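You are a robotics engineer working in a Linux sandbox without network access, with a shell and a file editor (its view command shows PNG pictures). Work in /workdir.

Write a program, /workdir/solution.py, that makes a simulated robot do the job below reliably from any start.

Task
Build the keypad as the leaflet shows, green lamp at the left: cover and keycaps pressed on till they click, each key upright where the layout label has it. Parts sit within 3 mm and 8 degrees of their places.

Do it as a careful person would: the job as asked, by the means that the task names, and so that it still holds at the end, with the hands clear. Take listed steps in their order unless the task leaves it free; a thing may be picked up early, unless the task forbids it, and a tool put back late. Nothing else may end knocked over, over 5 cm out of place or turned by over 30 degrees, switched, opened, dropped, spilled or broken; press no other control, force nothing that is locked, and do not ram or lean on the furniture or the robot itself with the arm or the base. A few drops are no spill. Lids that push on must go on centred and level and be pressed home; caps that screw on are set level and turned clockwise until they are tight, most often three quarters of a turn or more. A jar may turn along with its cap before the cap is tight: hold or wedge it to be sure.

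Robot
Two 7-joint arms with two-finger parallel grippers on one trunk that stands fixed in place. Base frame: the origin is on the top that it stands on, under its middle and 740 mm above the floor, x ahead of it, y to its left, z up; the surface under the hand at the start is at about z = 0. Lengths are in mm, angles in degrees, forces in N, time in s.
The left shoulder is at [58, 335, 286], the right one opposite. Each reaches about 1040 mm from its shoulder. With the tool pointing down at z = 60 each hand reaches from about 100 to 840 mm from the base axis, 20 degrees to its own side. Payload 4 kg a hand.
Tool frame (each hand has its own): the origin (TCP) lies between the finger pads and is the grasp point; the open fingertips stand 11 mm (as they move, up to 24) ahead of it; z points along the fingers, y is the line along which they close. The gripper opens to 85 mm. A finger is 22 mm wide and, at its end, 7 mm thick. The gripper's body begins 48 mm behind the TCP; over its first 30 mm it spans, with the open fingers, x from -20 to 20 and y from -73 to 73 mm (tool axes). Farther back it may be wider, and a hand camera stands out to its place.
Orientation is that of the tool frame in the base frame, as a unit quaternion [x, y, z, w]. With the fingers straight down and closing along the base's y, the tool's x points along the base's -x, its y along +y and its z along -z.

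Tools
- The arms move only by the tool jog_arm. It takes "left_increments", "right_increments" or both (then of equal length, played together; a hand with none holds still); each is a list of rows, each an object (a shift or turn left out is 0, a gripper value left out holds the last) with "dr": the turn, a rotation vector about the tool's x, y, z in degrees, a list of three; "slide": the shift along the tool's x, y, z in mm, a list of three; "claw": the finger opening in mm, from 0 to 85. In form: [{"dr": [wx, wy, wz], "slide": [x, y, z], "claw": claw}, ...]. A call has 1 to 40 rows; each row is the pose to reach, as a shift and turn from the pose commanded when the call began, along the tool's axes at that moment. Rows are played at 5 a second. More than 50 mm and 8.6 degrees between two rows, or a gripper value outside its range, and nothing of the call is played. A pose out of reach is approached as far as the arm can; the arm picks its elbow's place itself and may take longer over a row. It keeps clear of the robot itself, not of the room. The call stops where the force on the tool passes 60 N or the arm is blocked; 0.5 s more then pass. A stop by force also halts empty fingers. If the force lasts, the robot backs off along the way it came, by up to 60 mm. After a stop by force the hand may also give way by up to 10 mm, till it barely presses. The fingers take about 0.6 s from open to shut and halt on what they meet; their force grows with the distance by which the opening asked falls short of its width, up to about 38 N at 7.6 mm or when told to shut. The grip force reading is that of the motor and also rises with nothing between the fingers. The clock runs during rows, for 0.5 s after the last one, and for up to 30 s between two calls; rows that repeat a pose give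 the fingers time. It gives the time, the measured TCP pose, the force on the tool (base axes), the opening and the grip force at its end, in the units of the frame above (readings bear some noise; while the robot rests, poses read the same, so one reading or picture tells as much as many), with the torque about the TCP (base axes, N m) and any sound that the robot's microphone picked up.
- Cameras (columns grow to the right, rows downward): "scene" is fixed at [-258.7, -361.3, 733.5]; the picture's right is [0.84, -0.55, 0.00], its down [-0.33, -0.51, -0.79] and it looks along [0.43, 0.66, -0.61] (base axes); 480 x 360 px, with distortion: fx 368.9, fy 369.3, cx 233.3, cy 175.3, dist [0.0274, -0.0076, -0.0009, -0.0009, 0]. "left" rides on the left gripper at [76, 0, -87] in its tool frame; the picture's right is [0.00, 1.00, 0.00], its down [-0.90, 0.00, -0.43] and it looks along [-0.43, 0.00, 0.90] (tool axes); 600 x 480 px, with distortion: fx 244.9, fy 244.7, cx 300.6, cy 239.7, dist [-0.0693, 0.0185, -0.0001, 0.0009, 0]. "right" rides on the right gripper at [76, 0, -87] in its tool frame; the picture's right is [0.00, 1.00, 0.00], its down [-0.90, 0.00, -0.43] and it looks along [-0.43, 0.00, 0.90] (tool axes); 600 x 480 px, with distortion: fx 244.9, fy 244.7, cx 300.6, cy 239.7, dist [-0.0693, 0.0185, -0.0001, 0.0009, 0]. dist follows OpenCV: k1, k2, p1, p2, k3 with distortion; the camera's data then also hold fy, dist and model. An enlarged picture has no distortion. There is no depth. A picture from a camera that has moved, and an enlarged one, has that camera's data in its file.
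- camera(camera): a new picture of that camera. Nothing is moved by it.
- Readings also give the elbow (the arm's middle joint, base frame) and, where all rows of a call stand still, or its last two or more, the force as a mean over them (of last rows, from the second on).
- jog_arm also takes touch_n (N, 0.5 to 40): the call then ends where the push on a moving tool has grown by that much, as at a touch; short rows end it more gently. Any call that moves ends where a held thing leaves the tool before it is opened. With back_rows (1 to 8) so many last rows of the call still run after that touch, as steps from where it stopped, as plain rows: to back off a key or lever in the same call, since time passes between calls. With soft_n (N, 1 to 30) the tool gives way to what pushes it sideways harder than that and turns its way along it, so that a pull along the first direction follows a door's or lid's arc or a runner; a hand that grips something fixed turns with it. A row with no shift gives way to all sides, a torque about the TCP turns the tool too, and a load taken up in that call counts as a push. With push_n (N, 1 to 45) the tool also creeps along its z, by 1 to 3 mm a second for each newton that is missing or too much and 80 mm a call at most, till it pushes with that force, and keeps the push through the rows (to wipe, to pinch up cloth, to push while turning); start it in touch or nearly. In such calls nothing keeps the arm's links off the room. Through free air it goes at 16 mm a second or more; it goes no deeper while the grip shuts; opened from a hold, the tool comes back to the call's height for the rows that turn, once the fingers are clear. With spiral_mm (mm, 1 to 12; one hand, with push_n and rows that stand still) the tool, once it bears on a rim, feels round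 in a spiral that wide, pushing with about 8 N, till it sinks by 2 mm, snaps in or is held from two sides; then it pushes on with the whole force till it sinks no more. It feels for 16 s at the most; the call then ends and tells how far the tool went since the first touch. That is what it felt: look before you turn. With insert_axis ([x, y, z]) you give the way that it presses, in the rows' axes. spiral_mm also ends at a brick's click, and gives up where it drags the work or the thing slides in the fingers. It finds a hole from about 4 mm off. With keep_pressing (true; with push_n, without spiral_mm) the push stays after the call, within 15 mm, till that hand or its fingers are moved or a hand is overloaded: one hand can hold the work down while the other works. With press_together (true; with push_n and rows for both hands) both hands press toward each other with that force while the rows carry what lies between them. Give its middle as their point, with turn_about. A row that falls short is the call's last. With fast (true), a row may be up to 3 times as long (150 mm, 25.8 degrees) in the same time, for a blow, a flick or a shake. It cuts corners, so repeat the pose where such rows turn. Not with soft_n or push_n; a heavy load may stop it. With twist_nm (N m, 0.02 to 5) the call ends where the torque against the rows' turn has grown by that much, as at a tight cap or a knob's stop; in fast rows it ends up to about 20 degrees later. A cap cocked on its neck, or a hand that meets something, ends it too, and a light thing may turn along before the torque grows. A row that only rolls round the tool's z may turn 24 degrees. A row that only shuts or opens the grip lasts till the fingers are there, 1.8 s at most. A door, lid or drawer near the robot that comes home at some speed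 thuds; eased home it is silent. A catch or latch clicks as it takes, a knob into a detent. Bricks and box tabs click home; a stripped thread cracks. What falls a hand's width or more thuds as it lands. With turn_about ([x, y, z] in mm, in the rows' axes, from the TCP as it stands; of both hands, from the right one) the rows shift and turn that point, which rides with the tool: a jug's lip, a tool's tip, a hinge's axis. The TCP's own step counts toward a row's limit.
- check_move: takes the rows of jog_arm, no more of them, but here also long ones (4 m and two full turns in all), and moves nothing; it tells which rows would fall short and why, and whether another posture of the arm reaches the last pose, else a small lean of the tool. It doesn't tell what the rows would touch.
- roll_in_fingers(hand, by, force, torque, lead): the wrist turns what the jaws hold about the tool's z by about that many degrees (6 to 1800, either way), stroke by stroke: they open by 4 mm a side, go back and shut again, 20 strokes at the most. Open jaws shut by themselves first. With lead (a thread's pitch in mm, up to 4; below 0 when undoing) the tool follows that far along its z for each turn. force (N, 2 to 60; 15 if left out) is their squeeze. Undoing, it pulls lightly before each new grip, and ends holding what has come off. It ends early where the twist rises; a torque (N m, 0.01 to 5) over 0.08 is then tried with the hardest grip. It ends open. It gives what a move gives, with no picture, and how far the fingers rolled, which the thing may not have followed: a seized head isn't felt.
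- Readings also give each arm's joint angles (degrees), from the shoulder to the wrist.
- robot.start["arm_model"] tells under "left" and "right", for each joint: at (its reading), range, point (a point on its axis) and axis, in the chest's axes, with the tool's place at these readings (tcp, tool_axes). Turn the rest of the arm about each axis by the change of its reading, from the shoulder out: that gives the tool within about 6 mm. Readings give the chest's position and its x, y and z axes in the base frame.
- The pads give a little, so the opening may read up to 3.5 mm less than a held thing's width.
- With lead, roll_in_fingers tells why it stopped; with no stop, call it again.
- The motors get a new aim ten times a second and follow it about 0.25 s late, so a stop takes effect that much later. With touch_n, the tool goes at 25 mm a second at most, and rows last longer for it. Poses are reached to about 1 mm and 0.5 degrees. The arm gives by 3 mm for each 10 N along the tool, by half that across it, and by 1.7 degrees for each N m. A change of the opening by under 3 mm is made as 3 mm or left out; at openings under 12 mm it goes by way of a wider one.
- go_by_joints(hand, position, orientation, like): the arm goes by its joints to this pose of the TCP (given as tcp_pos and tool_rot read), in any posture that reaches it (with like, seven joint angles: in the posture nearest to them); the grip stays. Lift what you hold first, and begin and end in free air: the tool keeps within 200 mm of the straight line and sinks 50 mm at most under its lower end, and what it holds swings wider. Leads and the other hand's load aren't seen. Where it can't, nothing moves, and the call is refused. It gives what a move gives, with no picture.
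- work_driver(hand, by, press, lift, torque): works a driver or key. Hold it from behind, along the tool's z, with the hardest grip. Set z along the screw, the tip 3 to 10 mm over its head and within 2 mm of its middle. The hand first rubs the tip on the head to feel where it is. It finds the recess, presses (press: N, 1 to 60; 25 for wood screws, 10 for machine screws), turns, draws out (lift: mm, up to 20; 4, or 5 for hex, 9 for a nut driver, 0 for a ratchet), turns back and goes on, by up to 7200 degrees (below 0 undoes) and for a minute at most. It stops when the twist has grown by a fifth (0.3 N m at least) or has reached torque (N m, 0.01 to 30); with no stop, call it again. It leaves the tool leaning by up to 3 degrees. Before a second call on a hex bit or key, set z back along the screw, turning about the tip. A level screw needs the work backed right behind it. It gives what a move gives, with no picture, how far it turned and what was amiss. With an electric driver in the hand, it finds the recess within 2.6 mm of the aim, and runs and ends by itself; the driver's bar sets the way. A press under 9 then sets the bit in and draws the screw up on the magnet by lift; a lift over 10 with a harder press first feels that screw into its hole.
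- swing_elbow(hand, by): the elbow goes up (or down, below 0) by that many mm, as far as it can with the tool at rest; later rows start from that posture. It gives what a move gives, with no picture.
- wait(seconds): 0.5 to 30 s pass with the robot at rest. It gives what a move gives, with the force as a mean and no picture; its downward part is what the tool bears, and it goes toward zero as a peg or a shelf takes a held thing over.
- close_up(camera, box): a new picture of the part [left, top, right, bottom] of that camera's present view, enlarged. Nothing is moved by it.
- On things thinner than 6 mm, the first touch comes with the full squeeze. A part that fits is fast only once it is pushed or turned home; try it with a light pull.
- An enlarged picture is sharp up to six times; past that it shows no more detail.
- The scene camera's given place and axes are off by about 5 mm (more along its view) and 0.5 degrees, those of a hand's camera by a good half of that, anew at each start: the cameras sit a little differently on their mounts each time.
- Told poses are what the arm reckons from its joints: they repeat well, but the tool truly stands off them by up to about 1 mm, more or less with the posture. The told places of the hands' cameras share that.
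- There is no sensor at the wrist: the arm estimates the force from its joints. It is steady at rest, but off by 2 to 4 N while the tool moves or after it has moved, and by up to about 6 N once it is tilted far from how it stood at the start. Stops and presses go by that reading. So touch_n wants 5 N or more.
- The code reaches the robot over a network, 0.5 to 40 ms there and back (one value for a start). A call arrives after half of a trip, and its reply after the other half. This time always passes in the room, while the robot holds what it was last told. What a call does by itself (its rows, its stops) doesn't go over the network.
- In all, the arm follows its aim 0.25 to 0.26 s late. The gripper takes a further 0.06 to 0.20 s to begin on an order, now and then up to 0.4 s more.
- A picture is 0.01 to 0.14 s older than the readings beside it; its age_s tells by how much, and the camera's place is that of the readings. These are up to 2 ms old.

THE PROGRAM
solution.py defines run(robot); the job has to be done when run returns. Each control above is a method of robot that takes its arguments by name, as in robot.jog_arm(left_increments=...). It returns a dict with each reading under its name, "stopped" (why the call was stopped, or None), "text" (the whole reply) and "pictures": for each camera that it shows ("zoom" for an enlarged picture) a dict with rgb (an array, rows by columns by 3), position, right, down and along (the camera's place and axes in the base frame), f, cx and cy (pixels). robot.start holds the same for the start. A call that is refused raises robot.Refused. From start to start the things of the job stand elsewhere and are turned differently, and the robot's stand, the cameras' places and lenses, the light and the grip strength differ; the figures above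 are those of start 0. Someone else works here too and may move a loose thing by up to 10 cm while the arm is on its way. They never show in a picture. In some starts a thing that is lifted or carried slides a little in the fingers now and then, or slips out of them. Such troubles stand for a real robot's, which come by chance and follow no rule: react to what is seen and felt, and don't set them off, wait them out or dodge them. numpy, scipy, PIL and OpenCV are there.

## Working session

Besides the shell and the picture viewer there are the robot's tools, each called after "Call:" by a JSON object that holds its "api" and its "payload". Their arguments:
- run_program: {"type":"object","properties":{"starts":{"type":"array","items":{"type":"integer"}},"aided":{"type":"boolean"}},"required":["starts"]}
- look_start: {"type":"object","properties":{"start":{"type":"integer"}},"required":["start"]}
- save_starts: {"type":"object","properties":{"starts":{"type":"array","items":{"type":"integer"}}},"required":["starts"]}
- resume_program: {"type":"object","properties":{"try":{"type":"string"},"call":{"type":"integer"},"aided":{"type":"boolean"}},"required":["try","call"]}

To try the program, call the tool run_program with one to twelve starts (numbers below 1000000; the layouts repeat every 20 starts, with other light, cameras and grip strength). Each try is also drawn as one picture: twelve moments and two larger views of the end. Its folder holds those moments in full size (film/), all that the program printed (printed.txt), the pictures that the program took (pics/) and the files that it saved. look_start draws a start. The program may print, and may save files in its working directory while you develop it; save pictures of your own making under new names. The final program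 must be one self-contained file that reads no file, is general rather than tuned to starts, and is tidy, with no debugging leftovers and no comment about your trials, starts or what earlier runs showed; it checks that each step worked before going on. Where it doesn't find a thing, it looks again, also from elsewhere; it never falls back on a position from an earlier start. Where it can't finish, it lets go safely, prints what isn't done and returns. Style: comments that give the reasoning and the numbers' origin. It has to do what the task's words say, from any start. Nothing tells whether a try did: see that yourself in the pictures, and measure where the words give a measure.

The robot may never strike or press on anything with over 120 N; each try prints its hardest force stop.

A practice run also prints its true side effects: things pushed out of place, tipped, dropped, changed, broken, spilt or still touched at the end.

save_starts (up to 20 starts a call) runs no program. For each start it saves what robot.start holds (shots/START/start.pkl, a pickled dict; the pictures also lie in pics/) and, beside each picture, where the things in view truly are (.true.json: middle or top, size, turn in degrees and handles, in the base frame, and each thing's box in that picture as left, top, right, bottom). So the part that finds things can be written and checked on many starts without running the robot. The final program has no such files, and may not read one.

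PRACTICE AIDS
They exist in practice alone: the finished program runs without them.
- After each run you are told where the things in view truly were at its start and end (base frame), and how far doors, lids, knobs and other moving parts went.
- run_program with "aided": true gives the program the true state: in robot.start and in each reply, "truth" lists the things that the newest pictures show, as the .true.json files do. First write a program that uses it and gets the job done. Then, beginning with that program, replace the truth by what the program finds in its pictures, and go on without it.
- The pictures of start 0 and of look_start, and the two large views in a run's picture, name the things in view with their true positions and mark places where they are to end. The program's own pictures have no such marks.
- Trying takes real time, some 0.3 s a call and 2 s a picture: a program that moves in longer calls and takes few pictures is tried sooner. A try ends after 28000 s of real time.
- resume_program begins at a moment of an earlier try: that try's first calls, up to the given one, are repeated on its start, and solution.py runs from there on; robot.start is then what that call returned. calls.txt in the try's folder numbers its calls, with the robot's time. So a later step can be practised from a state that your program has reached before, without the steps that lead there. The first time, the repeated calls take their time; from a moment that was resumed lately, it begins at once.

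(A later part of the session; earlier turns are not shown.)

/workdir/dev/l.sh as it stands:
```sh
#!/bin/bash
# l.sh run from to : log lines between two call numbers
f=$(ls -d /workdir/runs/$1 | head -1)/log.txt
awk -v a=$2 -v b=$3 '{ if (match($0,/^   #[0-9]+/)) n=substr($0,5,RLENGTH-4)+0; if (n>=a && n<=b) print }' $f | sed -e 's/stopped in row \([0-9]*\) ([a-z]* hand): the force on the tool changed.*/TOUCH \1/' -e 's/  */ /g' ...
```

Call:
{"api": "run_program", "payload": {"starts": [16,17,18,22,27,31,45,47,49,36,34,23], "aided": true}}

```text
start 16: the program ran to its end; ended at 272 s after 168 calls; force stops 0; side effects: none; picture: runs/045_start16/film.png
truly, at the start (base frame, mm): keypad circuit sheet middle [432.0, 80.0, 28.0], turned -91.0 degrees; rubber dome sheet middle [350.0, 85.0, 31.0], turned -89.0 degrees; keypad cover middle [439.0, -219.0, 8.0], turned -87.0 degrees; keycap middle [219.0, -571.0, 12.0], turned -103.0 degrees; keycap middle [172.0, -562.0, 12.0], turned -97.0 degrees; keycap middle [269.0, -581.0, 12.0], turned -100.0 degrees; keycap middle [192.0, -461.0, 12.0], turned -105.0 degrees; keycap middle [316.0, -593.0, 12.0], turned -100.0 degrees; keycap middle [288.0, -485.0, 12.0], turned -97.0 degrees; keycap middle [277.0, -533.0, 12.0], turned -99.0 degrees; keycap middle [182.0, -509.0, 12.0], turned -103.0 degrees; keycap middle [251.0, -423.0, 12.0], turned -98.0 degrees; keycap middle [348.0, -444.0, 12.0], turned -99.0 degrees; keycap middle [232.0, -522.0, 12.0], turned -106.0 degrees; keycap middle [204.0, -413.0, 12.0], turned -102.0 degrees; keycap middle [338.0, -494.0, 12.0], turned -109.0 degrees
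truly, at the end (base frame, mm): keypad back plate middle [325.0, -218.0, 19.0], turned -90.0 degrees; keypad circuit sheet middle [324.0, -212.0, 20.0], turned -90.0 degrees; rubber dome sheet middle [326.0, -211.0, 24.0], turned -90.0 degrees; keypad cover middle [439.0, -219.0, 8.0], turned -87.0 degrees; keycap middle [219.0, -571.0, 12.0], turned -103.0 degrees; keycap middle [172.0, -562.0, 12.0], turned -97.0 degrees; keycap middle [269.0, -581.0, 12.0], turned -100.0 degrees; keycap middle [192.0, -461.0, 12.0], turned -105.0 degrees; keycap middle [316.0, -593.0, 12.0], turned -100.0 degrees; keycap middle [288.0, -485.0, 12.0], turned -97.0 degrees; keycap middle [277.0, -533.0, 12.0], turned -99.0 degrees; keycap middle [182.0, -509.0, 12.0], turned -103.0 degrees; keycap middle [251.0, -423.0, 12.0], turned -98.0 degrees; keycap middle [348.0, -444.0, 12.0], turned -99.0 degrees; keycap middle [232.0, -522.0, 12.0], turned -106.0 degrees; keycap middle [204.0, -413.0, 12.0], turned -102.0 degrees
#154 laying the cover: there is no free way for the right arm; trying again
#155 laying the cover: there is no free way for the right arm; trying again
#156 laying the cover: there is no free way for the right arm; trying again
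#157 laying the cover: there is no free way for the right arm; trying again
#158 laying the cover: there is no free way for the right arm; trying again
#159 laying the cover: there is no free way for the right arm; trying again
#160 laying the cover: there is no free way for the right arm; trying again
#161 laying the cover: there is no free way for the right arm; trying again
#162 laying the cover: there is no free way for the right arm; trying again
#163 laying the cover: there is no free way for the right arm; trying again
#164 Stopped: laying the cover did not work in 10 tries. Not done: laying the cover, and all that follows it.
calls 168 real s 282

start 17: the program ran to its end; ended at 793 s after 504 calls; force stops 0; side effects: none; picture: runs/045_start17/film.png
truly, at the start (base frame, mm): keypad back plate middle [123.0, 646.0, 7.0], turned -101.0 degrees; keypad circuit sheet middle [432.0, 680.0, 28.0], turned -91.0 degrees; rubber dome sheet middle [350.0, 684.0, 31.0], turned -89.0 degrees; keypad cover middle [441.0, 368.0, 8.0], turned -89.0 degrees; keycap middle [323.0, -5.0, 12.0], turned -71.0 degrees; keycap middle [279.0, -22.0, 12.0], turned -65.0 degrees; keycap middle [371.0, 14.0, 12.0], turned -67.0 degrees; keycap middle [242.0, 74.0, 12.0], turned -73.0 degrees; keycap middle [417.0, 29.0, 12.0], turned -67.0 degrees; keycap middle [336.0, 106.0, 12.0], turned -64.0 degrees; keycap middle [352.0, 59.0, 12.0], turned -67.0 degrees; keycap middle [259.0, 28.0, 12.0], turned -71.0 degrees; keycap middle [271.0, 138.0, 12.0], turned -65.0 degrees; keycap middle [364.0, 172.0, 12.0], turned -67.0 degrees; keycap middle [308.0, 44.0, 12.0], turned -73.0 degrees; keycap middle [226.0, 121.0, 12.0], turned -70.0 degrees
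truly, at the end (base frame, mm): keypad back plate middle [326.0, 382.0, 19.0], turned -90.0 degrees; keypad circuit sheet middle [325.0, 388.0, 20.0], turned -90.0 degrees; rubber dome sheet middle [326.0, 388.0, 24.0], turned -90.0 degrees; keypad cover middle [326.0, 388.0, 28.0], turned -90.0 degrees; keycap middle [339.0, 482.0, 38.0], turned -91.0 degrees; keycap middle [339.0, 455.0, 38.0], turned -90.0 degrees; keycap middle [339.0, 428.0, 38.0], turned -91.0 degrees; keycap middle [339.0, 401.0, 38.0], turned -90.0 degrees; keycap middle [339.0, 374.0, 38.0], turned -90.0 degrees; keycap middle [339.0, 347.0, 38.0], turned -90.0 degrees; keycap middle [339.0, 320.0, 38.0], turned -91.0 degrees; keycap middle [339.0, 293.0, 38.0], turned -90.0 degrees; keycap middle [312.0, 482.0, 38.0], turned -89.0 degrees; keycap middle [312.0, 455.0, 38.0], turned -92.0 degrees; keycap middle [312.0, 428.0, 38.0], turned -90.0 degrees; keycap middle [312.0, 401.0, 38.0], turned -90.0 degrees
#37 laying the back plate: the back plate is no longer where it was; trying again
#56 laying the back plate: the left arm fell short of its aim; trying again
#500 The keypad is built.
calls 504 real s 891

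start 18: the program ran to its end; ended at 882 s after 575 calls; force stops 0; side effects: none; picture: runs/045_start18/film.png
truly, at the start (base frame, mm): keypad back plate middle [70.0, 626.0, 7.0], turned -116.0 degrees; keypad circuit sheet middle [432.0, 680.0, 28.0], turned -91.0 degrees; rubber dome sheet middle [350.0, 684.0, 31.0], turned -89.0 degrees; keypad cover middle [431.0, 390.0, 8.0], turned -88.0 degrees; keycap middle [198.0, 20.0, 12.0], turned -111.0 degrees; keycap middle [153.0, 34.0, 12.0], turned -105.0 degrees; keycap middle [246.0, 4.0, 12.0], turned -107.0 degrees; keycap middle [186.0, 132.0, 12.0], turned -113.0 degrees; keycap middle [291.0, -14.0, 12.0], turned -107.0 degrees; keycap middle [278.0, 96.0, 12.0], turned -104.0 degrees; keycap middle [261.0, 50.0, 12.0], turned -107.0 degrees; keycap middle [169.0, 86.0, 12.0], turned -110.0 degrees; keycap middle [249.0, 163.0, 12.0], turned -105.0 degrees; keycap middle [342.0, 129.0, 12.0], turned -107.0 degrees; keycap middle [217.0, 67.0, 12.0], turned -113.0 degrees; keycap middle [204.0, 178.0, 12.0], turned -109.0 degrees
truly, at the end (base frame, mm): keypad back plate middle [326.0, 382.0, 19.0], turned -90.0 degrees; keypad circuit sheet middle [325.0, 388.0, 20.0], turned -90.0 degrees; rubber dome sheet middle [326.0, 388.0, 24.0], turned -90.0 degrees; keypad cover middle [326.0, 388.0, 28.0], turned -90.0 degrees; keycap middle [339.0, 482.0, 38.0], turned -89.0 degrees; keycap middle [339.0, 455.0, 38.0], turned -90.0 degrees; keycap middle [339.0, 428.0, 38.0], turned -91.0 degrees; keycap middle [339.0, 401.0, 38.0], turned -89.0 degrees; keycap middle [339.0, 374.0, 38.0], turned -89.0 degrees; keycap middle [339.0, 347.0, 38.0], turned -90.0 degrees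; keycap middle [339.0, 320.0, 38.0], turned -93.0 degrees; keycap middle [339.0, 293.0, 38.0], turned -90.0 degrees; keycap middle [312.0, 483.0, 38.0], turned -89.0 degrees; keycap middle [312.0, 456.0, 38.0], turned -91.0 degrees; keycap middle [312.0, 429.0, 38.0], turned -93.0 degrees; keycap middle [312.0, 402.0, 38.0], turned -87.0 degrees
#572 The keypad is built.
calls 575 real s 1082

start 22: the program ran to its end; ended at 812 s after 507 calls; force stops 0; side effects: none; picture: runs/045_start22/film.png
truly, at the start (base frame, mm): keypad back plate middle [223.0, 568.0, 7.0], turned 58.0 degrees; keypad circuit sheet middle [432.0, 480.0, 28.0], turned -91.0 degrees; rubber dome sheet middle [350.0, 484.0, 31.0], turned -89.0 degrees; keypad cover middle [431.0, 154.0, 8.0], turned -97.0 degrees; keycap middle [187.0, -186.0, 12.0], turned -97.0 degrees; keycap middle [140.0, -182.0, 12.0], turned -91.0 degrees; keycap middle [238.0, -190.0, 12.0], turned -94.0 degrees; keycap middle [150.0, -79.0, 12.0], turned -99.0 degrees; keycap middle [286.0, -197.0, 12.0], turned -94.0 degrees; keycap middle [247.0, -93.0, 12.0], turned -91.0 degrees; keycap middle [241.0, -142.0, 12.0], turned -93.0 degrees; keycap middle [144.0, -128.0, 12.0], turned -97.0 degrees; keycap middle [204.0, -35.0, 12.0], turned -92.0 degrees; keycap middle [302.0, -46.0, 12.0], turned -93.0 degrees; keycap middle [195.0, -136.0, 12.0], turned -100.0 degrees; keycap middle [156.0, -30.0, 12.0], turned -96.0 degrees
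truly, at the end (base frame, mm): keypad back plate middle [325.0, 182.0, 19.0], turned -90.0 degrees; keypad cover middle [325.0, 188.0, 28.0], turned -90.0 degrees; keycap middle [339.0, 282.0, 38.0], turned -90.0 degrees; keycap middle [339.0, 255.0, 38.0], turned -91.0 degrees; keycap middle [339.0, 228.0, 38.0], turned -89.0 degrees; keycap middle [339.0, 201.0, 38.0], turned -89.0 degrees; keycap middle [339.0, 174.0, 38.0], turned -90.0 degrees; keycap middle [339.0, 147.0, 38.0], turned -90.0 degrees; keycap middle [339.0, 120.0, 38.0], turned -87.0 degrees; keycap middle [339.0, 93.0, 38.0], turned -90.0 degrees; keycap middle [312.0, 282.0, 38.0], turned -88.0 degrees; keycap middle [312.0, 255.0, 38.0], turned -90.0 degrees; keycap middle [312.0, 228.0, 38.0], turned -89.0 degrees; keycap middle [312.0, 201.0, 38.0], turned -90.0 degrees; keycap middle [312.0, 174.0, 38.0], turned -90.0 degrees; keycap middle [312.0, 147.0, 38.0], turned -90.0 degrees
#287 key 6 of the far row: the keycap is not seen where it was; trying again
#504 The keypad is built.
calls 507 real s 999

start 27: the program ran to its end; ended at 532 s after 287 calls; force stops 0; side effects: none; picture: runs/045_start27/film.png
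truly, at the start (base frame, mm): keypad back plate middle [56.0, 166.0, 7.0], turned -164.0 degrees; keypad circuit sheet middle [382.0, 230.0, 28.0], turned -91.0 degrees; rubber dome sheet middle [300.0, 234.0, 31.0], turned -89.0 degrees; keypad cover middle [391.0, -66.0, 8.0], turned -90.0 degrees; keycap middle [221.0, -420.0, 12.0], turned -90.0 degrees; keycap middle [272.0, -418.0, 12.0], turned -87.0 degrees; keycap middle [171.0, -318.0, 12.0], turned -92.0 degrees; keycap middle [321.0, -420.0, 12.0], turned -87.0 degrees; keycap middle [270.0, -320.0, 12.0], turned -84.0 degrees; keycap middle [270.0, -370.0, 12.0], turned -86.0 degrees; keycap middle [220.0, -268.0, 12.0], turned -85.0 degrees; keycap middle [319.0, -267.0, 12.0], turned -86.0 degrees; keycap middle [223.0, -369.0, 12.0], turned -93.0 degrees; keycap middle [172.0, -270.0, 12.0], turned -89.0 degrees; keycap middle [320.0, -318.0, 12.0], turned -96.0 degrees; keycap middle [219.0, -321.0, 12.0], turned -84.0 degrees
truly, at the end (base frame, mm): keypad back plate middle [275.0, -68.0, 19.0], turned -90.0 degrees; keypad circuit sheet middle [274.0, -62.0, 20.0], turned -90.0 degrees; rubber dome sheet middle [275.0, -61.0, 24.0], turned -90.0 degrees; keypad cover middle [275.0, -62.0, 28.0], turned -90.0 degrees; keycap middle [221.0, -420.0, 12.0], turned -90.0 degrees; keycap middle [174.0, -422.0, 12.0], turned -84.0 degrees; keycap middle [272.0, -418.0, 12.0], turned -87.0 degrees; keycap middle [171.0, -318.0, 12.0], turned -92.0 degrees; keycap middle [321.0, -420.0, 12.0], turned -87.0 degrees; keycap middle [270.0, -320.0, 12.0], turned -84.0 degrees; keycap middle [270.0, -370.0, 12.0], turned -86.0 degrees; keycap middle [172.0, -368.0, 12.0], turned -90.0 degrees; keycap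 middle [220.0, -268.0, 12.0], turned -85.0 degrees; keycap middle [319.0, -267.0, 12.0], turned -86.0 degrees; keycap middle [223.0, -369.0, 12.0], turned -93.0 degrees; keycap middle [172.0, -270.0, 12.0], turned -89.0 degrees
#69 laying the back plate: the back plate is no longer where it was; trying again
#87 laying the back plate: stopped in row 4 (right hand): the held thing left the tool; the commanded pose is now the measured one; trying again
#284 Stopped: a keycap was not found standing upright. Not done: key 1 of the far row, and all that follows it.
calls 287 real s 617

start 31: the program ran to its end; ended at 686 s after 456 calls; force stops 0; side effects: none; picture: runs/045_start31/film.png
truly, at the start (base frame, mm): keypad back plate middle [143.0, 724.0, 7.0], turned -89.0 degrees; keypad circuit sheet middle [432.0, 630.0, 28.0], turned -91.0 degrees; rubber dome sheet middle [350.0, 634.0, 31.0], turned -89.0 degrees; keypad cover middle [442.0, 340.0, 8.0], turned -96.0 degrees; keycap middle [303.0, -54.0, 12.0], turned -71.0 degrees; keycap middle [259.0, -71.0, 12.0], turned -66.0 degrees; keycap middle [351.0, -36.0, 12.0], turned -68.0 degrees; keycap middle [223.0, 26.0, 12.0], turned -74.0 degrees; keycap middle [397.0, -21.0, 12.0], turned -68.0 degrees; keycap middle [317.0, 56.0, 12.0], turned -65.0 degrees; keycap middle [333.0, 9.0, 12.0], turned -67.0 degrees; keycap middle [239.0, -21.0, 12.0], turned -71.0 degrees; keycap middle [252.0, 89.0, 12.0], turned -66.0 degrees; keycap middle [346.0, 122.0, 12.0], turned -68.0 degrees; keycap middle [288.0, -5.0, 12.0], turned -74.0 degrees; keycap middle [207.0, 73.0, 12.0], turned -70.0 degrees
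truly, at the end (base frame, mm): keypad back plate middle [325.0, 332.0, 19.0], turned -90.0 degrees; keypad circuit sheet middle [325.0, 338.0, 20.0], turned -90.0 degrees; rubber dome sheet middle [325.0, 338.0, 24.0], turned -90.0 degrees; keypad cover middle [325.0, 338.0, 28.0], turned -90.0 degrees; keycap middle [339.0, 432.0, 38.0], turned -90.0 degrees; keycap middle [339.0, 405.0, 38.0], turned -90.0 degrees; keycap middle [339.0, 378.0, 38.0], turned -88.0 degrees; keycap middle [339.0, 351.0, 38.0], turned -90.0 degrees; keycap middle [338.0, 324.0, 38.0], turned -90.0 degrees; keycap middle [338.0, 297.0, 38.0], turned -90.0 degrees; keycap middle [338.0, 270.0, 38.0], turned -89.0 degrees; keycap middle [338.0, 243.0, 38.0], turned -91.0 degrees; keycap middle [312.0, 432.0, 38.0], turned -88.0 degrees; keycap middle [312.0, 405.0, 38.0], turned -91.0 degrees; keycap middle [312.0, 378.0, 38.0], turned -90.0 degrees; keycap middle [312.0, 351.0, 38.0], turned -88.0 degrees
#452 The keypad is built.
calls 456 real s 779

start 45: the program ran to its end; ended at 506 s after 321 calls; force stops 0; side effects: none; picture: runs/045_start45/film.png
truly, at the start (base frame, mm): keypad back plate middle [139.0, 93.0, 7.0], turned -86.0 degrees; keypad circuit sheet middle [430.0, 280.0, 28.0], turned -89.0 degrees; rubber dome sheet middle [350.0, 285.0, 31.0], turned -89.0 degrees; keypad cover middle [429.0, -9.0, 8.0], turned -92.0 degrees; keycap middle [217.0, -379.0, 12.0], turned -102.0 degrees; keycap middle [170.0, -371.0, 12.0], turned -97.0 degrees; keycap middle [267.0, -388.0, 12.0], turned -99.0 degrees; keycap middle [190.0, -269.0, 12.0], turned -105.0 degrees; keycap middle [314.0, -400.0, 12.0], turned -99.0 degrees; keycap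 middle [286.0, -292.0, 12.0], turned -96.0 degrees; keycap middle [275.0, -341.0, 12.0], turned -99.0 degrees; keycap middle [180.0, -318.0, 12.0], turned -102.0 degrees; keycap middle [248.0, -230.0, 12.0], turned -97.0 degrees; keycap middle [345.0, -251.0, 12.0], turned -99.0 degrees; keycap middle [230.0, -330.0, 12.0], turned -105.0 degrees; keycap middle [201.0, -221.0, 12.0], turned -101.0 degrees
truly, at the end (base frame, mm): keypad back plate middle [325.0, -19.0, 19.0], turned -90.0 degrees; keypad cover middle [325.0, -13.0, 28.0], turned -90.0 degrees; keycap middle [338.0, 81.0, 38.0], turned -89.0 degrees; keycap middle [170.0, -371.0, 12.0], turned -97.0 degrees; keycap middle [267.0, -388.0, 12.0], turned -99.0 degrees; keycap middle [190.0, -269.0, 12.0], turned -105.0 degrees; keycap middle [314.0, -400.0, 12.0], turned -99.0 degrees; keycap middle [286.0, -292.0, 12.0], turned -96.0 degrees; keycap middle [275.0, -341.0, 12.0], turned -99.0 degrees; keycap middle [180.0, -318.0, 12.0], turned -102.0 degrees; keycap middle [248.0, -230.0, 12.0], turned -97.0 degrees; keycap middle [345.0, -251.0, 12.0], turned -99.0 degrees; keycap middle [230.0, -330.0, 12.0], turned -105.0 degrees; keycap middle [201.0, -221.0, 12.0], turned -101.0 degrees; keycap middle [335.0, -300.0, 12.0], turned -108.0 degrees; keycap middle [236.0, -282.0, 12.0], turned -97.0 degrees
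#178 key 2 of the far row: the right camera gets no good view of the jig; trying again
#192 key 2 of the far row: the right camera gets no good view of the jig; trying again
#207 key 2 of the far row: the right camera gets no good view of the jig; trying again
#223 key 2 of the far row: the right camera gets no good view of the jig; trying again
#239 key 2 of the far row: the right camera gets no good view of the jig; trying again
#254 key 2 of the far row: the right camera gets no good view of the jig; trying again
#269 key 2 of the far row: the right camera gets no good view of the jig; trying again
#284 key 2 of the far row: the right camera gets no good view of the jig; trying again
#300 key 2 of the far row: the right camera gets no good view of the jig; trying again
#316 key 2 of the far row: the right camera gets no good view of the jig; trying again
#317 Stopped: key 2 of the far row did not work in 10 tries. Not done: key 2 of the far row, and all that follows it.
calls 321 real s 501

start 47: the program ran to its end; ended at 608 s after 311 calls; force stops 0; side effects: none; picture: runs/045_start47/film.png
truly, at the start (base frame, mm): keypad back plate middle [56.0, 166.0, 7.0], turned -164.0 degrees; keypad circuit sheet middle [382.0, 230.0, 28.0], turned -91.0 degrees; rubber dome sheet middle [300.0, 234.0, 31.0], turned -89.0 degrees; keypad cover middle [391.0, -66.0, 8.0], turned -90.0 degrees; keycap middle [221.0, -420.0, 12.0], turned -90.0 degrees; keycap middle [174.0, -422.0, 12.0], turned -84.0 degrees; keycap middle [272.0, -418.0, 12.0], turned -87.0 degrees; keycap middle [171.0, -318.0, 12.0], turned -92.0 degrees; keycap middle [321.0, -420.0, 12.0], turned -87.0 degrees; keycap middle [270.0, -320.0, 12.0], turned -84.0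 degrees; keycap middle [270.0, -370.0, 12.0], turned -86.0 degrees; keycap middle [172.0, -368.0, 12.0], turned -90.0 degrees; keycap middle [220.0, -268.0, 12.0], turned -85.0 degrees; keycap middle [319.0, -267.0, 12.0], turned -86.0 degrees; keycap middle [223.0, -369.0, 12.0], turned -93.0 degrees; keycap middle [172.0, -270.0, 12.0], turned -89.0 degrees
truly, at the end (base frame, mm): keypad back plate middle [275.0, -68.0, 19.0], turned -90.0 degrees; keypad circuit sheet middle [275.0, -62.0, 20.0], turned -90.0 degrees; rubber dome sheet middle [275.0, -62.0, 24.0], turned -90.0 degrees; keypad cover middle [275.0, -62.0, 28.0], turned -90.0 degrees; keycap middle [221.0, -420.0, 12.0], turned -90.0 degrees; keycap middle [174.0, -422.0, 12.0], turned -84.0 degrees; keycap middle [272.0, -418.0, 12.0], turned -87.0 degrees; keycap middle [171.0, -318.0, 12.0], turned -92.0 degrees; keycap middle [321.0, -420.0, 12.0], turned -87.0 degrees; keycap middle [270.0, -320.0, 12.0], turned -84.0 degrees; keycap middle [270.0, -370.0, 12.0], turned -86.0 degrees; keycap middle [172.0, -368.0, 12.0], turned -90.0 degrees; keycap middle [220.0, -268.0, 12.0], turned -85.0 degrees; keycap middle [319.0, -267.0, 12.0], turned -86.0 degrees; keycap middle [223.0, -369.0, 12.0], turned -93.0 degrees; keycap middle [172.0, -270.0, 12.0], turned -89.0 degrees
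#232 key 1 of the far row: the keycap is not in the fingers; trying again
#240 key 1 of the far row: the keycap is not in the fingers; trying again
#307 Stopped: a keycap was not found standing upright. Not done: key 1 of the far row, and all that follows it.
calls 311 real s 673

start 49: the program ran to its end; ended at 936 s after 516 calls; force stops 0; side effects: none; picture: runs/045_start49/film.png
truly, at the start (base frame, mm): keypad back plate middle [39.0, 657.0, 7.0], turned 96.0 degrees; keypad circuit sheet middle [379.0, 835.0, 28.0], turned -90.0 degrees; rubber dome sheet middle [300.0, 834.0, 31.0], turned -89.0 degrees; keypad cover middle [387.0, 543.0, 8.0], turned -81.0 degrees; keycap middle [247.0, 180.0, 12.0], turned -93.0 degrees; keycap middle [200.0, 180.0, 12.0], turned -88.0 degrees; keycap middle [298.0, 179.0, 12.0], turned -90.0 degrees; keycap middle [203.0, 284.0, 12.0], turned -96.0 degrees; keycap middle [347.0, 175.0, 12.0], turned -90.0 degrees; keycap middle [301.0, 277.0, 12.0], turned -87.0 degrees; keycap middle [299.0, 227.0, 12.0], turned -89.0 degrees; keycap middle [201.0, 234.0, 12.0], turned -93.0 degrees; keycap middle [254.0, 331.0, 12.0], turned -88.0 degrees; keycap middle [353.0, 327.0, 12.0], turned -90.0 degrees; keycap middle [252.0, 230.0, 12.0], turned -96.0 degrees; keycap middle [206.0, 333.0, 12.0], turned -92.0 degrees
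truly, at the end (base frame, mm): keypad back plate middle [276.0, 532.0, 19.0], turned -90.0 degrees; keypad circuit sheet middle [275.0, 539.0, 20.0], turned -90.0 degrees; rubber dome sheet middle [275.0, 539.0, 24.0], turned -90.0 degrees; keypad cover middle [274.0, 540.0, 28.0], turned -90.0 degrees; keycap middle [288.0, 634.0, 38.0], turned -89.0 degrees; keycap middle [288.0, 607.0, 39.0], turned -88.0 degrees; keycap middle [288.0, 580.0, 38.0], turned -92.0 degrees; keycap middle [288.0, 553.0, 38.0], turned -88.0 degrees; keycap middle [288.0, 526.0, 38.0], turned -90.0 degrees; keycap middle [288.0, 499.0, 38.0], turned -90.0 degrees; keycap middle [288.0, 472.0, 38.0], turned -89.0 degrees; keycap middle [288.0, 445.0, 38.0], turned -91.0 degrees; keycap middle [261.0, 634.0, 38.0], turned -92.0 degrees; keycap middle [261.0, 607.0, 38.0], turned -91.0 degrees; keycap middle [261.0, 580.0, 38.0], turned -90.0 degrees; keycap middle [261.0, 553.0, 38.0], turned -91.0 degrees
#42 laying the back plate: the back plate is no longer where it was; trying again
#514 The keypad is built.
calls 516 real s 1325

start 36: the program ran to its end; ended at 572 s after 291 calls; force stops 0; side effects: none; picture: runs/045_start36/film.png
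truly, at the start (base frame, mm): keypad back plate middle [111.0, 77.0, 7.0], turned 84.0 degrees; keypad circuit sheet middle [432.0, 80.0, 28.0], turned -91.0 degrees; rubber dome sheet middle [350.0, 84.0, 31.0], turned -89.0 degrees; keypad cover middle [439.0, -219.0, 8.0], turned -87.0 degrees; keycap middle [219.0, -571.0, 12.0], turned -103.0 degrees; keycap middle [172.0, -562.0, 12.0], turned -97.0 degrees; keycap middle [269.0, -581.0, 12.0], turned -100.0 degrees; keycap middle [192.0, -461.0, 12.0], turned -105.0 degrees; keycap middle [315.0, -593.0, 12.0], turned -100.0 degrees; keycap middle [288.0, -485.0, 12.0], turned -97.0 degrees; keycap middle [277.0, -533.0, 12.0], turned -99.0 degrees; keycap middle [182.0, -509.0, 12.0], turned -103.0 degrees; keycap middle [251.0, -423.0, 12.0], turned -98.0 degrees; keycap middle [348.0, -444.0, 12.0], turned -99.0 degrees; keycap middle [231.0, -522.0, 12.0], turned -106.0 degrees; keycap middle [204.0, -413.0, 12.0], turned -102.0 degrees
truly, at the end (base frame, mm): keypad back plate middle [326.0, -219.0, 19.0], turned -90.0 degrees; keypad circuit sheet middle [325.0, -213.0, 20.0], turned -90.0 degrees; rubber dome sheet middle [326.0, -214.0, 24.0], turned -90.0 degrees; keypad cover middle [326.0, -213.0, 28.0], turned -90.0 degrees; keycap middle [219.0, -571.0, 12.0], turned -103.0 degrees; keycap middle [172.0, -562.0, 12.0], turned -97.0 degrees; keycap middle [269.0, -581.0, 12.0], turned -100.0 degrees; keycap middle [192.0, -461.0, 12.0], turned -105.0 degrees; keycap middle [315.0, -593.0, 12.0], turned -100.0 degrees; keycap middle [288.0, -485.0, 12.0], turned -97.0 degrees; keycap middle [277.0, -533.0, 12.0], turned -99.0 degrees; keycap middle [182.0, -509.0, 12.0], turned -103.0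 degrees; keycap middle [251.0, -423.0, 12.0], turned -98.0 degrees; keycap middle [348.0, -444.0, 12.0], turned -99.0 degrees; keycap middle [231.0, -522.0, 12.0], turned -106.0 degrees; keycap middle [204.0, -413.0, 12.0], turned -102.0 degrees
#286 Stopped: a keycap was not found standing upright. Not done: key 1 of the far row, and all that follows it.
calls 291 real s 638

start 34: the program ran to its end; ended at 720 s after 462 calls; force stops 0; side effects: none; picture: runs/045_start34/film.png
truly, at the start (base frame, mm): keypad circuit sheet middle [382.0, 530.0, 28.0], turned -91.0 degrees; rubber dome sheet middle [300.0, 534.0, 31.0], turned -89.0 degrees; keypad cover middle [386.0, 321.0, 8.0], turned -109.0 degrees; keycap middle [152.0, -121.0, 12.0], turned -93.0 degrees; keycap middle [105.0, -120.0, 12.0], turned -88.0 degrees; keycap middle [203.0, -122.0, 12.0], turned -90.0 degrees; keycap middle [108.0, -17.0, 12.0], turned -96.0 degrees; keycap middle [252.0, -126.0, 12.0], turned -90.0 degrees; keycap middle [206.0, -24.0, 12.0], turned -87.0 degrees; keycap middle [204.0, -74.0, 12.0], turned -89.0 degrees; keycap middle [106.0, -66.0, 12.0], turned -93.0 degrees; keycap middle [159.0, 31.0, 12.0], turned -88.0 degrees; keycap middle [258.0, 26.0, 12.0], turned -90.0 degrees; keycap middle [157.0, -70.0, 12.0], turned -96.0 degrees; keycap middle [111.0, 32.0, 12.0], turned -92.0 degrees; keycap middle [256.0, -25.0, 12.0], turned -99.0 degrees
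truly, at the end (base frame, mm): keypad back plate middle [276.0, 232.0, 19.0], turned -90.0 degrees; keypad cover middle [276.0, 238.0, 28.0], turned -90.0 degrees; keycap middle [289.0, 332.0, 38.0], turned -89.0 degrees; keycap middle [289.0, 305.0, 38.0], turned -89.0 degrees; keycap middle [289.0, 278.0, 38.0], turned -89.0 degrees; keycap middle [289.0, 251.0, 38.0], turned -90.0 degrees; keycap middle [289.0, 224.0, 38.0], turned -91.0 degrees; keycap middle [289.0, 197.0, 38.0], turned -91.0 degrees; keycap middle [289.0, 170.0, 38.0], turned -89.0 degrees; keycap middle [289.0, 143.0, 38.0], turned -90.0 degrees; keycap middle [159.0, 31.0, 12.0], turned -88.0 degrees; keycap middle [258.0, 26.0, 12.0], turned -90.0 degrees; keycap middle [157.0, -70.0, 12.0], turned -96.0 degrees; keycap middle [111.0, 32.0, 12.0], turned -92.0 degrees; keycap middle [256.0, -25.0, 12.0], turned -99.0 degrees; keycap middle [156.0, -22.0, 12.0], turned -88.0 degrees
#307 key 1 of the near row: the right camera gets no good view of the jig; trying again
#324 key 1 of the near row: the right camera gets no good view of the jig; trying again
#340 key 1 of the near row: the right camera gets no good view of the jig; trying again
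#357 key 1 of the near row: the right camera gets no good view of the jig; trying again
#374 key 1 of the near row: the right camera gets no good view of the jig; trying again
#392 key 1 of the near row: the right camera gets no good view of the jig; trying again
#407 key 1 of the near row: the right camera gets no good view of the jig; trying again
#424 key 1 of the near row: the right camera gets no good view of the jig; trying again
#439 key 1 of the near row: the right camera gets no good view of the jig; trying again
#456 key 1 of the near row: the right camera gets no good view of the jig; trying again
#457 Stopped: key 1 of the near row did not work in 10 tries. Not done: key 1 of the near row, and all that follows it.
calls 462 real s 728

start 23: the program ran to its end; ended at 753 s after 498 calls; force stops 0; side effects: none; picture: runs/045_start23/film.png
truly, at the start (base frame, mm): keypad back plate middle [173.0, 596.0, 7.0], turned -65.0 degrees; keypad circuit sheet middle [436.0, 583.0, 28.0], turned -94.0 degrees; rubber dome sheet middle [350.0, 585.0, 31.0], turned -89.0 degrees; keypad cover middle [438.0, 273.0, 8.0], turned -93.0 degrees; keycap middle [285.0, -82.0, 12.0], turned -83.0 degrees; keycap middle [238.0, -90.0, 12.0], turned -77.0 degrees; keycap middle [335.0, -74.0, 12.0], turned -79.0 degrees; keycap middle [222.0, 12.0, 12.0], turned -85.0 degrees; keycap middle [383.0, -69.0, 12.0], turned -79.0 degrees; keycap middle [321.0, 23.0, 12.0], turned -76.0 degrees; keycap middle [327.0, -27.0, 12.0], turned -79.0 degrees; keycap middle [229.0, -37.0, 12.0], turned -83.0 degrees; keycap middle [264.0, 68.0, 12.0], turned -78.0 degrees; keycap middle [362.0, 82.0, 12.0], turned -79.0 degrees; keycap middle [280.0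, -32.0, 12.0], turned -86.0 degrees; keycap middle [216.0, 61.0, 12.0], turned -82.0 degrees
truly, at the end (base frame, mm): keypad back plate middle [325.0, 282.0, 19.0], turned -90.0 degrees; keypad circuit sheet middle [325.0, 288.0, 20.0], turned -90.0 degrees; rubber dome sheet middle [325.0, 288.0, 24.0], turned -90.0 degrees; keypad cover middle [325.0, 288.0, 28.0], turned -90.0 degrees; keycap middle [339.0, 382.0, 38.0], turned -91.0 degrees; keycap middle [339.0, 355.0, 38.0], turned -91.0 degrees; keycap middle [339.0, 328.0, 38.0], turned -90.0 degrees; keycap middle [339.0, 301.0, 38.0], turned -90.0 degrees; keycap middle [339.0, 274.0, 38.0], turned -92.0 degrees; keycap middle [339.0, 247.0, 38.0], turned -88.0 degrees; keycap middle [339.0, 220.0, 38.0], turned -90.0 degrees; keycap middle [338.0, 193.0, 38.0], turned -90.0 degrees; keycap middle [312.0, 382.0, 38.0], turned -93.0 degrees; keycap middle [312.0, 355.0, 38.0], turned -88.0 degrees; keycap middle [312.0, 328.0, 38.0], turned -89.0 degrees; keycap middle [312.0, 301.0, 38.0], turned -92.0 degrees
#494 The keypad is built.
calls 498 real s 823
```

```bash
cd /workdir && dev/l.sh 045_start16 146 155 230; echo; dev/l.sh 045_start45 160 178 230
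```

```text
 #146 t=236.1 r 2 [ 324.7 -213.2 54.7 -180.34 -0.23] F [-0.5, 0.2, 1.3] w 0.0 25.2 j [35, 27, 15, 135, -19, 20, -4] 
 #147 t=237.0 r 2 [ 324.3 -214.1 55.7 -180.34 0.46] F [1.1, -0.4, 0.6] w 0.0 24.4 j [35, 26, 14, 136, -20, 19, -4] 
 #148 t=237.9 r 2 [ 325.4 -214.1 54.3 -180.34 -0.23] F [-0.4, -0.3, 0.7] w 0.0 25.1 j [35, 27, 15, 135, -19, 20, -4] 
 #149 t=238.9 r 2 [ 324.6 -214.1 55.2 -180.34 -0. ] F [-0.2, -0.7, 0.8] w 0.0 24.4 j [34, 27, 14, 135, -20, 20, -3] 
 #150 t=242.8 r 19 [ 324.9 -213.8 46.3 -180.34 -0. ] F [1.1, 0.6, 2.1] w 0.0 21.3 j [33, 28, 12, 136, -20, 18, -2] TOUCH 17
 #151 t=246.4 r 15 [ 323.3 -209.9 46.2 -180.34 -0.12] F [-0.5, -1.3, 4.3] w 0.0 20.9 j [34, 28, 13, 136, -21, 18, -3] 
 #152 t=248.1 r 6 [ 323.7 -209.2 65.5 -180.34 -0. ] F [0.9, 0.0, -0.4] w 0.0 24.9 j [36, 25, 16, 135, -18, 22, -5] 
 #153 t=249.7 r 5 [ 280.5 -214.2 105.6 -179.88 -3.09] F [0.9, -0.8, 0.7] w 85.0 0.0 j [43, 16, 20, 136, -12, 32, -12] 
 #154 close_up [66, 0, 532, 372]
 measure dome sheet 8 [ 324.68 -211.95 20.64 -90.35 0.3 1.45] ('vs guess', array([-1.5 , 0.05, -0.61, 0.07, -1.01, 1.29])) [([326.0, -211.0, 24.0], -90.0, 0, [21.0, 26.0])]
 measure dome sheet 8 [ 324.68 -211.69 20.65 -90.31 0.08 1.9 ] ('vs guess', array([-0.27, -0. , 0.01, 0.05, -0.22, 0.44])) [([326.0, -211.0, 24.0], -90.0, 0, [21.0, 26.0])]
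 sight_jig [-0.12 0.02 -0.2 -0.03]
== laying the cover
 measure cover 8 [-141.52 26.62 2.01 -1.55 0.78 0.47] ('vs guess', array([-1.37, -0.67, 2.01, -1.55, 0.78, 0.47])) [([439.0, -219.0, 8.0], -87.0, 0, [0.0, 16.0])]
 measure cover 8 [-140.14 26.58 3.69 -1.56 0.91 0.93] ('vs guess', array([ 1.35, 0.01, 1.7 , -0.01, 0.13, 0.46])) [([439.0, -219.0, 8.0], -87.0, 0, [0.0, 16.0])]
!! laying the cover: there is no free way for the right arm; trying again
 #155 t=251.2 r 2 [ 280.5 -214.2 106.6 -179.88 -3.09] F [1.2, -0.4, 0.7] w 85.0 0.0 j [43, 16, 20, 136, -12, 32, -13] 
 measure cover 8 [-141.52 26.62 2.01 -1.55 0.78 0.47] ('vs guess', array([-1.37, -0.67, 2.01, -1.55, 0.78, 0.47])) [([439.0, -219.0, 8.0], -87.0, 0, [0.0, 16.0])]
 measure cover 8 [-140.14 26.58 3.69 -1.56 0.91 0.93] ('vs guess', array([ 1.35, 0.01, 1.7 , -0.01, 0.13, 0.46])) [([439.0, -219.0, 8.0], -87.0, 0, [0.0, 16.0])]
!! laying the cover: there is no free way for the right arm; trying again

 #160 t=243.5 l 8 [ 338.4 80.7 82.9 -270. -0. ] F [1.0, 2.0, 0.8] w 0.0 27.5 j [32, 30, -12, 118, 11, 34, 38] 
== key 2 of the far row
 #161 t=246.8 l 12 [ 381.5 373.8 212.2 -229.54 -14.19] F [0.8, 1.7, -0.3] w 85.3 0.1 j [4, 16, 3, 109, 11, 65, 43] 
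 #162 t=249.8 l 12 [ 201.8 730.5 300.6 -180.11 0.23] F [0.9, 0.3, 0.2] w 85.3 0.0 j [-50, 17, 29, 89, -9, 76, 80] 
 #163 t=253.0 r 12 [ 299.5 -388.6 164.4 -178.02 -15.63] F [-2.0, -0.1, 0.6] w 85.3 0.0 j [-15, 16, -6, 121, 6, 59, 7] 
 #164 t=256.1 r 11 [ 230.8 -12.8 137.6 -180.21 10.21] F [-1.2, 0.3, 0.5] w 85.3 0.0 j [60, 20, -12, 121, 22, 38, -89] 
 #165 close_up [102, 2, 500, 320]
 measure jig 8 [294.03 -10.97 -3.74 89.87 0.1 -0.23] ('vs guess', array([ 1.83, -0.47, -3.74, -0.13, 0.1 , -0.23])) 
 measure jig 8 [294.03 -10.96 -3.75 89.87 0.11 -0.24] ('vs guess', array([ 0.01, 0. , -0.01, -0. , 0. , -0.01])) 
 #166 t=259.6 r 14 [297.2 -13.1 137.2 -85.91 10.08] F [-3.3, 0.5, 3.1] w 85.3 0.0 j [12, 30, -49, 116, 26, 38, 19] 
 #167 t=261.8 r swing_elbow [297. -13.2 137.3 -85.91 9.91] F [-2.2, 1.1, 1.8] w 85.3 0.0 j [41, 21, -8, 118, -8, 35, 52] right hand out of reach, approached as far as the arm can: row 1
 #168 t=264.9 r 13 [ 355.4 -12.1 137.4 -359.78 9.87] F [-1.8, 0.3, 0.4] w 85.3 0.0 j [24, 36, -29, 96, 10, 59, 126] 
 #169 t=266.0 r swing_elbow [ 355.6 -12.5 137.4 -359.9 9.87] F [-2.5, 1.8, 0.6] w 85.3 0.0 j [28, 35, -21, 96, 5, 58, 130] right hand out of reach, approached as far as the arm can: row 1
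 #170 close_up [100, 1, 499, 321]
 measure jig 8 [292.16 -12.97 -6.42 89.4 -1.48 -0.49] ('vs guess', array([ 2.83, 1.4 , -6.42, -0.6 , -1.48, -0.49])) 
 measure jig 8 [291.46 -9.45 -8.94 89.91 -0.06 0.17] ('vs guess', array([ 3.45, 0.76, -2.61, 0.51, 1.42, 0.67])) 
 #171 t=267.4 r swing_elbow [ 355.7 -12.6 137.4 -359.9 9.87] F [-4.3, 0.4, -0.2] w 85.3 0.0 j [37, 33, -8, 96, -3, 58, 138] right hand out of reach, approached as far as the arm can: row 1
 #172 t=269.4 r 7 [291.9 -12.6 151.3 -0.11 -15.74] F [-1.7, 0.0, 0.7] w 85.3 0.1 j [74, 19, 11, 119, 18, 36, 103] 
 #173 close_up [63, 0, 537, 378]
 measure jig 8 [294.38 -12.46 -3.55 89.91 -0.05 -0.34] ('vs guess', array([ 3.34, -0.82, -3.55, -0.09, -0.05, -0.34])) 
 measure jig 8 [294.39 -12.45 -3.58 89.91 -0.05 -0.36] ('vs guess', array([ 0.01, -0.01, -0.03, -0. , 0.01, -0.02])) 
 #174 t=272.9 r 14 [309.5 -12.5 148.8 -93.9 -22.43] F [-1.4, 2.2, -1.4] w 85.3 0.1 j [78, 39, 31, 91, -6, 73, 38] 
 #175 t=274.0 r swing_elbow [309.3 -12.5 149. -93.72 -22.35] F [-0.8, 1.5, -1.0] w 85.3 0.1 j [74, 38, 24, 90, -2, 73, 35] right hand out of reach, approached as far as the arm can: row 1
 #176 t=277.1 r 13 [ 325.7 -12.6 148.3 -180.28 -28.24] F [-3.2, 2.9, -0.4] w 85.3 0.0 j [59, 43, 37, 88, -36, 86, -12] 
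 #177 t=278.6 r swing_elbow [ 325.7 -12.6 148.3 -180.17 -28.24] F [-0.9, 1.7, -1.7] w 85.3 0.0 j [49, 40, 20, 88, -27, 80, -20] right hand out of reach, approached as far as the arm can: row 1
 #178 close_up [47, 0, 558, 408]
 measure jig 8 [290.09 -11.05 -4.34 90.05 0.34 -1.97] ('vs guess', array([ 1.75, 6.47, -4.34, 0.05, 0.34, -1.97])) 
 measure jig 8 [290.16 -10.89 -4.23 90.04 0.35 -2.04] ('vs guess', array([ 0.16, -0.08, 0.11, -0. , 0.01, -0.07])) 
!! key 2 of the far row: the right camera gets no good view of the jig; trying again
```

```bash
cd /workdir && for r in 27 47 36; do echo == $r; grep -E "calibrate |  keys " runs/045_start$r/log.txt | cut -c1-330 | head -6; done; awk '/== key 1 of the far/{f=1} f' runs/045_start36/log.txt | sed 's/  */ /g' | cut -c1-200 | head -24
```

```text
== 27
  calibrate [0.66 0.63 0.46 0.36 0.18 0.37] [274.63 -63.02   0.   -90.07   0.     0.  ]
  calibrate [-0.19  2.11 -1.23  0.33 -0.07  0.62] [275.78 -61.68   0.   -90.15   0.     0.  ]
  keys {9: [189, 2, 12, -97]} gain [0.91 0.85 0.81]
  keys {9: [190, 10, 12, -95]} gain [0.91 0.85 0.81]
  keys {9: [189, 2, 12, -96]} gain [0.91 0.85 0.81]
  keys {9: [198, 1, 12, -95]} gain [0.91 0.85 0.81]
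== 47
  calibrate [ 3.85 -0.62  6.19 -0.23 -0.16  0.02] [275.01 -61.52   0.   -89.87   0.     0.  ]
  calibrate [-6.35 -0.9  -6.03  0.1   0.17  0.34] [275.55 -63.2    0.   -90.02   0.     0.  ]
  keys {9: [189, 0, 12, -95]} gain [0.91 0.89 0.88]
  keys {9: [190, 8, 12, -94]} gain [0.91 0.89 0.88]
  keys {9: [189, 0, 12, -94]} gain [0.91 0.89 0.88]
  keys {0: [221, 25, 12, -90], 9: [198, -1, 12, -94]} gain [0.91 0.89 0.88]
== 36
  calibrate [ 1.52 -0.02  2.41  0.12  0.02 -0.17] [ 323.54 -212.07    0.    -90.02    0.      0.  ]
  calibrate [ 0.39  0.7  -2.5  -0.03 -0.23  0.03] [ 326.09 -213.      0.    -90.04    0.      0.  ]
  keys {9: [240, -145, 12, -94]} gain [0.85 0.87 0.89]
  keys {9: [246, -150, 12, -96]} gain [0.85 0.87 0.89]
  keys {9: [246, -150, 12, -95]} gain [0.85 0.87 0.89]
  keys {9: [239, -145, 12, -95]} gain [0.85 0.87 0.89]
== key 1 of the far row
 #227 t=371.6 r 12 [ 369. -513.3 298.8 -179.79 -15.74] F [1.2, 0.8, -2.1] w 84.8 0.0 j [-7, 19, 25, 89, 0, 88, 32] 
 #228 camera 
 #229 t=374.4 r 10 [ 360.8 -180.2 310.2 -181.26 -23.07] F [-0.3, 1.4, -1.1] w 84.8 0.1 j [28, 20, 12, 86, -11, 97, -16] 
 #230 t=376.7 r 9 [ 230.1 86.6 302.3 -179.75 9.98] F [0.1, 0.8, -0.2] w 84.8 0.1 j [74, 18, 0, 87, 10, 73, -77] 
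 #231 camera 
 #232 t=378.9 r 8 [ 262. -11.8 252.3 -225.28 16.02] F [-0.3, 1.4, 0.7] w 84.8 0.0 j [77, 17, 10, 99, 13, 71, -117] 
 #233 t=381.0 r 8 [ 295.5 -109.6 202.8 -269.52 22.02] F [1.2, -0.4, -0.8] w 84.8 0.0 j [72, 23, 23, 105, 6, 71, -141] 
 #234 close_up [168, 61, 437, 277]
 keys {9: [240, -145, 12, -94]} gain [0.85 0.87 0.89]
 #235 t=388.7 r 9 [ 391.5 -136.3 219.9 -222.35 -3.13] F [-0.3, 0.8, -1.7] w 84.8 0.1 j [29, 16, 1, 104, -4, 60, -68] 
 #236 t=391.1 r 9 [ 326.3 -213.5 227.4 -179.76 -15.63] F [0.6, 0.5, -1.8] w 84.8 0.0 j [14, 14, -5, 108, -4, 72, -17] 
 #237 close_up [164, 40, 436, 258]
 keys {9: [246, -150, 12, -96]} gain [0.85 0.87 0.89]
 #238 t=398.3 r 4 [ 326.5 -212.9 227.5 -179.79 -16.1 ] F [0.4, 0.0, -1.6] w 84.8 0.1 j [14, 15, -5, 108, -4, 73, -17] 
 #239 close_up [165, 38, 439, 257]
 keys {9: [246, -150, 12, -95]} gain [0.85 0.87 0.89]
 #240 t=407.5 r 9 [ 378.1 -130.3 206.3 -230.97 3.79] F [-0.1, 1.0, -1.5] w 84.8 0.1 j [43, 16, 10, 109, 2, 56, -85] 
 #241 t=409.6 r 8 [ 294.4 -108.8 203.1 -269.89 22.25] F [0.4, 1.4, 0.5] w 84.8 0.0 j [69, 22, 19, 105, 7, 72, -143] 
 #242 close_up [166, 62, 433, 276]
 keys {9: [239, -145, 12, -95]} gain [0.85 0.87 0.89]
 #243 t=415.7 r 4 [ 294.5 -109. 202.9 -269.83 22.1 ] F [0.2, 1.4, 1.6] w 84.8 0.1 j [69, 22, 19, 105, 7, 71, -144] 
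 #244 close_up [167, 62, 435, 276]
 keys {9: [240, -145, 12, -95]} gain [0.85 0.87 0.89]
```

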